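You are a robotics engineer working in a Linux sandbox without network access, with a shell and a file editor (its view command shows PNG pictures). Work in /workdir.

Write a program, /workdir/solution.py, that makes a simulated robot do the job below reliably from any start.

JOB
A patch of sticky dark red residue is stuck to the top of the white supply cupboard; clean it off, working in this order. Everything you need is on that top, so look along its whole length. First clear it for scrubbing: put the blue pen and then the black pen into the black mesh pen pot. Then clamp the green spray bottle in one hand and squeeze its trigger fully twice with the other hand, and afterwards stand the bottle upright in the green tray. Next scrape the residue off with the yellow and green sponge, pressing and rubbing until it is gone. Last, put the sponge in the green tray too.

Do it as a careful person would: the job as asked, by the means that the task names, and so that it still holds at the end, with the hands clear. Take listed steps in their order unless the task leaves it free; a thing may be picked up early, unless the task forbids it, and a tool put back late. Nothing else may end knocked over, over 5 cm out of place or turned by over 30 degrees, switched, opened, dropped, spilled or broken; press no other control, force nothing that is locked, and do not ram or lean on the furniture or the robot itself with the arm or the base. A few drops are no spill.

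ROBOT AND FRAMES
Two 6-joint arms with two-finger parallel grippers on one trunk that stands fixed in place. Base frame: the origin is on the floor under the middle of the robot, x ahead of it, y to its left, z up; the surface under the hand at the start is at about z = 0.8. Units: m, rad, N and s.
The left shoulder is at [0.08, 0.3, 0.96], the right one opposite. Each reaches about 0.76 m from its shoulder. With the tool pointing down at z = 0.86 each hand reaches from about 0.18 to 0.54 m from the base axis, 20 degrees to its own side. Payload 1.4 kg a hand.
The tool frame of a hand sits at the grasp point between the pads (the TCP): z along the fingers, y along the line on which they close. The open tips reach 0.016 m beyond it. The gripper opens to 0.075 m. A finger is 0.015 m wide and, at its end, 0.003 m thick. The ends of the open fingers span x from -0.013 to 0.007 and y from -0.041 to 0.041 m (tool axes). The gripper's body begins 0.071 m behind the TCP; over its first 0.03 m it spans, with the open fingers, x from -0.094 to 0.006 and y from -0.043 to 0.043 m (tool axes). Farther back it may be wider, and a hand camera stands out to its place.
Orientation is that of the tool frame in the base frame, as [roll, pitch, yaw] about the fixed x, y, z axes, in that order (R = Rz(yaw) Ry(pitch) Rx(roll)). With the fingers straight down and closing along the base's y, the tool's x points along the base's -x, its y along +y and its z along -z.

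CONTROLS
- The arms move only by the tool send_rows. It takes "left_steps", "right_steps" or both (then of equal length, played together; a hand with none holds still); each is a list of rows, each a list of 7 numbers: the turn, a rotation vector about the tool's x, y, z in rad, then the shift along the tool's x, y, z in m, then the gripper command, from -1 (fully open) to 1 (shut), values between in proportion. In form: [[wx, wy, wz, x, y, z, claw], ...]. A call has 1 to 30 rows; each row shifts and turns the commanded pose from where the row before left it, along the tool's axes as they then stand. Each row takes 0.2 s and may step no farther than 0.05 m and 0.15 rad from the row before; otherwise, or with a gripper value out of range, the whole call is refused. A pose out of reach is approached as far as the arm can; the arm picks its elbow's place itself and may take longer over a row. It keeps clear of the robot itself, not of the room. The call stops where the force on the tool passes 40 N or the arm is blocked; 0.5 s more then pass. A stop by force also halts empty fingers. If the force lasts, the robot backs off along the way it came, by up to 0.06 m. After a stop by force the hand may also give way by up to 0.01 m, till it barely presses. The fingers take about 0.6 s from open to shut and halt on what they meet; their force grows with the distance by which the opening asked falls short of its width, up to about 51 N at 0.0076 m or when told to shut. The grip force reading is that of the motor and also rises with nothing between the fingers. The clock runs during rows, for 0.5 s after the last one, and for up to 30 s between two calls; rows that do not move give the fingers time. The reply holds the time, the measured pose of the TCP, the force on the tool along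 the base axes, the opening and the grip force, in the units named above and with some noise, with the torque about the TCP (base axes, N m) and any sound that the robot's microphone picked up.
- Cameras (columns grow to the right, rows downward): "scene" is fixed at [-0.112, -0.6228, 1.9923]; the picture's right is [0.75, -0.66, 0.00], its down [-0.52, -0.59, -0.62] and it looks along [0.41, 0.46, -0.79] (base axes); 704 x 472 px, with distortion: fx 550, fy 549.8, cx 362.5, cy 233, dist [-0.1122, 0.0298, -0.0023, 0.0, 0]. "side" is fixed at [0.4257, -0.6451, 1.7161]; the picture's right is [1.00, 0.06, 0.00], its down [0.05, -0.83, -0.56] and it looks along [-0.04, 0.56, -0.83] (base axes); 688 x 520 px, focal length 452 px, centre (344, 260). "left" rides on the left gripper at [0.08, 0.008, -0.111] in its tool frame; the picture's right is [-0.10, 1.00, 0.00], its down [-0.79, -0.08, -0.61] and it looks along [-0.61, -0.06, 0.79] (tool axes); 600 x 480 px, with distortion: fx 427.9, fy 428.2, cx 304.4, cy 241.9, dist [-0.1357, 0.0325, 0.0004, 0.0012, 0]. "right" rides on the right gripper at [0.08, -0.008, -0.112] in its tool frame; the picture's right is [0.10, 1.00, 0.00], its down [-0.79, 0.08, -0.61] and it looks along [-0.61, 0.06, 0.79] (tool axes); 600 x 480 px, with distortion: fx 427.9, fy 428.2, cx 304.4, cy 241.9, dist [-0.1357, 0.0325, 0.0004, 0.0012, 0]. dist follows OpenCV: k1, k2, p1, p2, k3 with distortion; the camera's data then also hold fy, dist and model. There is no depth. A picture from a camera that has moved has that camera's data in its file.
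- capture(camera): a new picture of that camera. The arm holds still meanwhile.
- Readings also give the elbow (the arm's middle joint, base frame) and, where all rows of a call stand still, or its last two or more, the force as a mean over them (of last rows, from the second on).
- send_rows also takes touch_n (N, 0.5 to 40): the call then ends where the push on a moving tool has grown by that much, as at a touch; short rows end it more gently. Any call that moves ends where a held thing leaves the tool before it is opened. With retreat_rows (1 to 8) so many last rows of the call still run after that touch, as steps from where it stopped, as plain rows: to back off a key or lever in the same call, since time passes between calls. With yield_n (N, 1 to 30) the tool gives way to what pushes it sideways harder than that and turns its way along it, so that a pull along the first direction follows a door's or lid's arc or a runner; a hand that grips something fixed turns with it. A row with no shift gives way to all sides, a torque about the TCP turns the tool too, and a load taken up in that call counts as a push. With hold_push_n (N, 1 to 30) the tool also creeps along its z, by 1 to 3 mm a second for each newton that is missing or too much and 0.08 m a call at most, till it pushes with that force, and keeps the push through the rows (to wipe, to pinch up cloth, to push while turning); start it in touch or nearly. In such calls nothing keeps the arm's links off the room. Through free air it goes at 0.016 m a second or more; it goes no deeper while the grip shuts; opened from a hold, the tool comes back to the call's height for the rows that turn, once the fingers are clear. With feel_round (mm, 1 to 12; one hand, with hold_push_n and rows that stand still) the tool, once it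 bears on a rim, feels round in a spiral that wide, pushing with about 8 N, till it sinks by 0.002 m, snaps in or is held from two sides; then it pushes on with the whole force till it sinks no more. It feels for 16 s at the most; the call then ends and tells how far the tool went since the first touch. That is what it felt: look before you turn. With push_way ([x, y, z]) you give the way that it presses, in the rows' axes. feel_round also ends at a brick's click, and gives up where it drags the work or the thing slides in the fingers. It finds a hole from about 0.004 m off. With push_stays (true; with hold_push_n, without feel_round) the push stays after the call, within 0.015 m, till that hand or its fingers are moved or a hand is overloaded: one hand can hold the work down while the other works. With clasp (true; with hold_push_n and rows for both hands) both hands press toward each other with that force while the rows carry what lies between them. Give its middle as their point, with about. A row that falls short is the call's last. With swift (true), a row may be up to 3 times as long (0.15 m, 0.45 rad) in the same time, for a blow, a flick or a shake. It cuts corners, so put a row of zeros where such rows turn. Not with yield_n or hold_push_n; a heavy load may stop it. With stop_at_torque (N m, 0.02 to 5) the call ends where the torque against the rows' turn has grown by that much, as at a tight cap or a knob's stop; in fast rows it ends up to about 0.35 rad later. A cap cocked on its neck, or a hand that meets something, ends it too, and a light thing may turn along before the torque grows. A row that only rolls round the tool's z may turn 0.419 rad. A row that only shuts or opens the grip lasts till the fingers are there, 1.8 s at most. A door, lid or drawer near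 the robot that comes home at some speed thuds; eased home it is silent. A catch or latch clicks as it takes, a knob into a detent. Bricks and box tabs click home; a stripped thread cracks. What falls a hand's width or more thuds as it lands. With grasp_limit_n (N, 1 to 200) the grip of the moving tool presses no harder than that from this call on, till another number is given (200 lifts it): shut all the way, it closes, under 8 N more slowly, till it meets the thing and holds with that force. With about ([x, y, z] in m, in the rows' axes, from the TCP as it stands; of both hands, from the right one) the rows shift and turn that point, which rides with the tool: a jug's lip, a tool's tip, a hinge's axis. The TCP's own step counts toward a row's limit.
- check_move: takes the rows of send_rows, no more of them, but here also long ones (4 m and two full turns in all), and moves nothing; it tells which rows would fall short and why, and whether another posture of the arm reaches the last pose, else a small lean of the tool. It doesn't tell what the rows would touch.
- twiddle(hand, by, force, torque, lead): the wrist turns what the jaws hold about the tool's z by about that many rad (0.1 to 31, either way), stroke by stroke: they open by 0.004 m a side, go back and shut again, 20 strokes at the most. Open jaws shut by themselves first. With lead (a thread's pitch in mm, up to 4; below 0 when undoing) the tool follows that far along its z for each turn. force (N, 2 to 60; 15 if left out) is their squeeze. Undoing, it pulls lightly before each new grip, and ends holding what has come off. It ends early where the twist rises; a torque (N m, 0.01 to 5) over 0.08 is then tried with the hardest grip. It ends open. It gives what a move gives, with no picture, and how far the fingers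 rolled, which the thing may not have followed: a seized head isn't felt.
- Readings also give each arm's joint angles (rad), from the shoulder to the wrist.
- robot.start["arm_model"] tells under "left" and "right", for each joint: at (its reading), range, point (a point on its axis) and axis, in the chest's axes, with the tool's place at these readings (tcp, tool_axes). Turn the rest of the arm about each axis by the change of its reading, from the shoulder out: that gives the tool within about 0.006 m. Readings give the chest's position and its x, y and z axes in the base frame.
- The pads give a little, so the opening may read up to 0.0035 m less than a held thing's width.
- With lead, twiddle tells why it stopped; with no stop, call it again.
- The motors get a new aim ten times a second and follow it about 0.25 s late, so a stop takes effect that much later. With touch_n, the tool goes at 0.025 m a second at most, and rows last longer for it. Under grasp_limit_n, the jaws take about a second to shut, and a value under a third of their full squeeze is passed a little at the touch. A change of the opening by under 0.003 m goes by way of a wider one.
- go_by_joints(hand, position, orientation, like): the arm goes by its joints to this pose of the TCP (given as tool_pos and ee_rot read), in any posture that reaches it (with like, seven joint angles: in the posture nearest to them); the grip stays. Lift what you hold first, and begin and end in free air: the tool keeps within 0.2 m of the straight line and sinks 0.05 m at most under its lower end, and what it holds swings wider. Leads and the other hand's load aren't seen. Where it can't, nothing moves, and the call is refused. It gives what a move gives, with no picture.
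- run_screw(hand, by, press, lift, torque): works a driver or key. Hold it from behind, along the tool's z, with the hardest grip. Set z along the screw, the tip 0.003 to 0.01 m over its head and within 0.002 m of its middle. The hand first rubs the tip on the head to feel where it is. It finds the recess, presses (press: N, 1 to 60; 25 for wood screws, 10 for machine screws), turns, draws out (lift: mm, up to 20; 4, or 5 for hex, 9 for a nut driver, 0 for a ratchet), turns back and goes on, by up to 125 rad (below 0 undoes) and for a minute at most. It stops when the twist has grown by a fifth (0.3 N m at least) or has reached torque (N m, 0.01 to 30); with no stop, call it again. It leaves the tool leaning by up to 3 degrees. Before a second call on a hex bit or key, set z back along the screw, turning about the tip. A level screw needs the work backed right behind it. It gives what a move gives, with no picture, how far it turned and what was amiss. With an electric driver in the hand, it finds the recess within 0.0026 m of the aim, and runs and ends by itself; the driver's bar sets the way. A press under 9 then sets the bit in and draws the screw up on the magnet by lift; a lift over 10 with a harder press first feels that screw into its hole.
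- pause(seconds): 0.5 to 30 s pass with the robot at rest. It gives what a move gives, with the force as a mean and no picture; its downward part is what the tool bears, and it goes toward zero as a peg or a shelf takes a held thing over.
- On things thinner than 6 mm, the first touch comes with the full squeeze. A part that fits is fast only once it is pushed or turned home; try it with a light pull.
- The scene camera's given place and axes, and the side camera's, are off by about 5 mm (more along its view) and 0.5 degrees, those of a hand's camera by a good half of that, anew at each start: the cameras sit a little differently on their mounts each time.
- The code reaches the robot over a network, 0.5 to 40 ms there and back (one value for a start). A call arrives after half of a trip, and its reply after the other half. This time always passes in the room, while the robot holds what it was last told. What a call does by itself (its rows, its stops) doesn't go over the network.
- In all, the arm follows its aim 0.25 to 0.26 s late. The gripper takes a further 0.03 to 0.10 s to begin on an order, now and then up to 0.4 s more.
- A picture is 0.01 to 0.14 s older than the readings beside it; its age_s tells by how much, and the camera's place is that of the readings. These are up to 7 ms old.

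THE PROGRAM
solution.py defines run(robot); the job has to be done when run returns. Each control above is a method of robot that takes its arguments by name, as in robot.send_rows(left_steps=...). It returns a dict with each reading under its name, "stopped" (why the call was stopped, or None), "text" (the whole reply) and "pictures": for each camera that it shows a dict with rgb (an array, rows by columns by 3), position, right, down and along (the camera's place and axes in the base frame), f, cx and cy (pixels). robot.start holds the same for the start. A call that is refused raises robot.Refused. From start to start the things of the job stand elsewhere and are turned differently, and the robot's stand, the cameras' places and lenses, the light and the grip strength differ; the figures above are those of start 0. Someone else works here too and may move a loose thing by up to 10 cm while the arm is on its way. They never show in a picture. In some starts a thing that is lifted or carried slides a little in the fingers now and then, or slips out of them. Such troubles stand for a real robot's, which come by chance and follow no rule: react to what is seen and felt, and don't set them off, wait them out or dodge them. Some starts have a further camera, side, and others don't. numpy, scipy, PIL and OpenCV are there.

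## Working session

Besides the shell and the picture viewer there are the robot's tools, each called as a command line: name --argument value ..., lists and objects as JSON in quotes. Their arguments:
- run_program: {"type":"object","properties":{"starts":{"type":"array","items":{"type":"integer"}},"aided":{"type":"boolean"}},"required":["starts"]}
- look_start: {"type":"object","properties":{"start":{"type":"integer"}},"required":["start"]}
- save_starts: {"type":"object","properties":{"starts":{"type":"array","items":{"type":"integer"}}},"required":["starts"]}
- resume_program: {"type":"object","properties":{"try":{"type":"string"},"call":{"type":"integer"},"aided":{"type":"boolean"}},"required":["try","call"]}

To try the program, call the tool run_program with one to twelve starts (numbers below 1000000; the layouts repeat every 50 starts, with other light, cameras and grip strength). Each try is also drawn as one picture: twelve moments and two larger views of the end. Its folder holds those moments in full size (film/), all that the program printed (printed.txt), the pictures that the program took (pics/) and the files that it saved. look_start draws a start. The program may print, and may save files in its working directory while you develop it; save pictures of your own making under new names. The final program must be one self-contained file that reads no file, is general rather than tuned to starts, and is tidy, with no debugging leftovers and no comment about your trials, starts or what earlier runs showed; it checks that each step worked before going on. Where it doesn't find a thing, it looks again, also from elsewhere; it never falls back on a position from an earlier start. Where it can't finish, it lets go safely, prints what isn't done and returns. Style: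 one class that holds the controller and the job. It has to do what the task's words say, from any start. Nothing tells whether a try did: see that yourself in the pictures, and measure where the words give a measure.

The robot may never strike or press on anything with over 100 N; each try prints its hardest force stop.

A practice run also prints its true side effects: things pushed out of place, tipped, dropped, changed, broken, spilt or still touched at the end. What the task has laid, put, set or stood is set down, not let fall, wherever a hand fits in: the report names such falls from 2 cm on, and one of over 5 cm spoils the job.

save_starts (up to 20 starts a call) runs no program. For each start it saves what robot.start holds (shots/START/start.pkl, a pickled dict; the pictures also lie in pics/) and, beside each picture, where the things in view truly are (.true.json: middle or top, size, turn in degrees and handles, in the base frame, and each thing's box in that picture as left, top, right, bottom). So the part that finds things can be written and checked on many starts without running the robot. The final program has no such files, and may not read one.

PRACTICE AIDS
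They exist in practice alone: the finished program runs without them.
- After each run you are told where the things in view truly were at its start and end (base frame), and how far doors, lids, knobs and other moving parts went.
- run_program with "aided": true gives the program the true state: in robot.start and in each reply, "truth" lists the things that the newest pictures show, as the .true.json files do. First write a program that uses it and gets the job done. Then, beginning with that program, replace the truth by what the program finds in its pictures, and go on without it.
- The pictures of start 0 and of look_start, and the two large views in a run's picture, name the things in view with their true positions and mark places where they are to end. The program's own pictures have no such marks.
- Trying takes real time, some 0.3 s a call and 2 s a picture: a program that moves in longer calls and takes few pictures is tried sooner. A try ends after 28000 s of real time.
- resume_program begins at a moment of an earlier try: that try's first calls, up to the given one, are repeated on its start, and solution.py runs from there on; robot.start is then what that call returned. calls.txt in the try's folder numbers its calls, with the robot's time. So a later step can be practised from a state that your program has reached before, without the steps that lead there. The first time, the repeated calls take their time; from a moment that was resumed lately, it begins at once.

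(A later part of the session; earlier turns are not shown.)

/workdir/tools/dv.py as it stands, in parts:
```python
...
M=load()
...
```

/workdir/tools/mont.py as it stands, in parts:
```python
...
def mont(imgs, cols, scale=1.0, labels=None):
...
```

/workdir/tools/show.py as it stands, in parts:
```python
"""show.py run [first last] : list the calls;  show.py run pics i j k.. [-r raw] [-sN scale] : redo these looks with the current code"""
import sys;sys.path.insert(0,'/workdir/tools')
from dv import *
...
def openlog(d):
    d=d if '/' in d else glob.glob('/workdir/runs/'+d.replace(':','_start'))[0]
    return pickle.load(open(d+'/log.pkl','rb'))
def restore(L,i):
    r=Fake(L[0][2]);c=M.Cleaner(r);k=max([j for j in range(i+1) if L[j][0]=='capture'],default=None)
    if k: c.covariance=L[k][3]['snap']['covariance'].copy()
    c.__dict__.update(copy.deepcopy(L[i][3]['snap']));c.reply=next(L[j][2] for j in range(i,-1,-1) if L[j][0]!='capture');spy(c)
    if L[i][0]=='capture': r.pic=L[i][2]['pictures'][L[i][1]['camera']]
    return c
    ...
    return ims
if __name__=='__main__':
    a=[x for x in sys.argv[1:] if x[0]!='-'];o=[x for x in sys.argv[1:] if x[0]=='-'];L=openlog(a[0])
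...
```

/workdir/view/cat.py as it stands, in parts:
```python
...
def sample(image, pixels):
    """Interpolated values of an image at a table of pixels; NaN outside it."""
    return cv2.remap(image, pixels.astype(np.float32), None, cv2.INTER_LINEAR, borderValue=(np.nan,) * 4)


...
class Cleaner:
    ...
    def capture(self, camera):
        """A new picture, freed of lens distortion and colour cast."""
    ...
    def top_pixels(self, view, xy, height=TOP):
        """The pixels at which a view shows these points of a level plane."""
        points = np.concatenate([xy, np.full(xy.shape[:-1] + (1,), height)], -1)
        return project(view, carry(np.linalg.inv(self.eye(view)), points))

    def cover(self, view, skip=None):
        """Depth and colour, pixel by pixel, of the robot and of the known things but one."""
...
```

View /workdir/view/a.png

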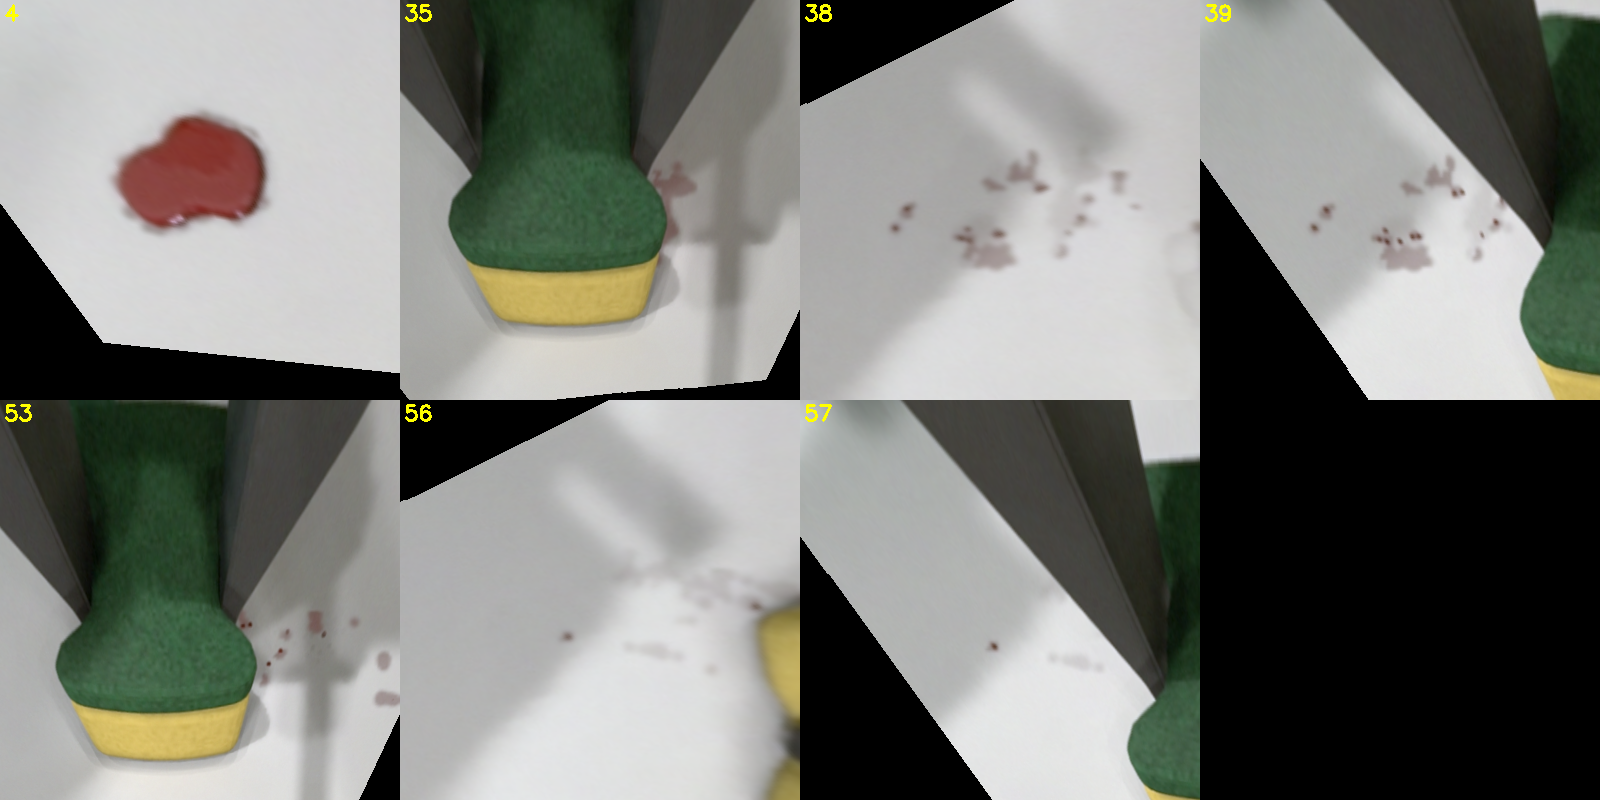

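```bash
cd /workdir; cat > /tmp/t6.py <<'E'
import sys;sys.path.insert(0,'/workdir/tools')
from show import *
def stain(L,i,centre,half=.12,res=.001):
    c=restore(L,i);v=c.capture(L[i][1]['camera']);g=np.mgrid[half:-half:-res,half:-half:-res].transpose(1,2,0)+centre
    px=c.top_pixels(v,g);rgb=M.sample(v.rgb,px);hid=M.sample(c.cover(v)[0],px)
    ok=cv2.erode(((hid>50)&~np.isnan(rgb[...,0])).astype('uint8'),np.ones((9,9)))>0
    lg=np.log(cv2.GaussianBlur(np.nan_to_num(rgb),(0,0),1.2)+.04);red=lg[...,0]-.75*lg[...,1]-.25*lg[...,2];yel=lg[...,1]-lg[...,2]
    def bg(a): return (cv2.medianBlur(np.clip(a*500+128,0,255).astype('uint8'),41)-128.)/500
    r=red-bg(np.where(ok,red,np.median(red[ok]) if ok.any() else 0))
    a=np.clip(np.nan_to_num(rgb[...,::-1])**.8*210,0,255).astype('uint8');cv2.putText(a,str(i),(4,20),0,.7,(0,255,255),2)
    b=cv2.applyColorMap(np.clip(r/.08*255+32,0,255).astype('uint8'),cv2.COLORMAP_JET);b[~ok]=0
    return np.vstack([a,b])
if __name__=='__main__':
    L=openlog('015:2')
    cv2.imwrite('view/a.png',mont([stain(L,i,(.489,-.1)) for i in (4,38,39,56,57,1,2)],7,1.1))
E
python3 /tmp/t6.py
```

```text
(no output)
```

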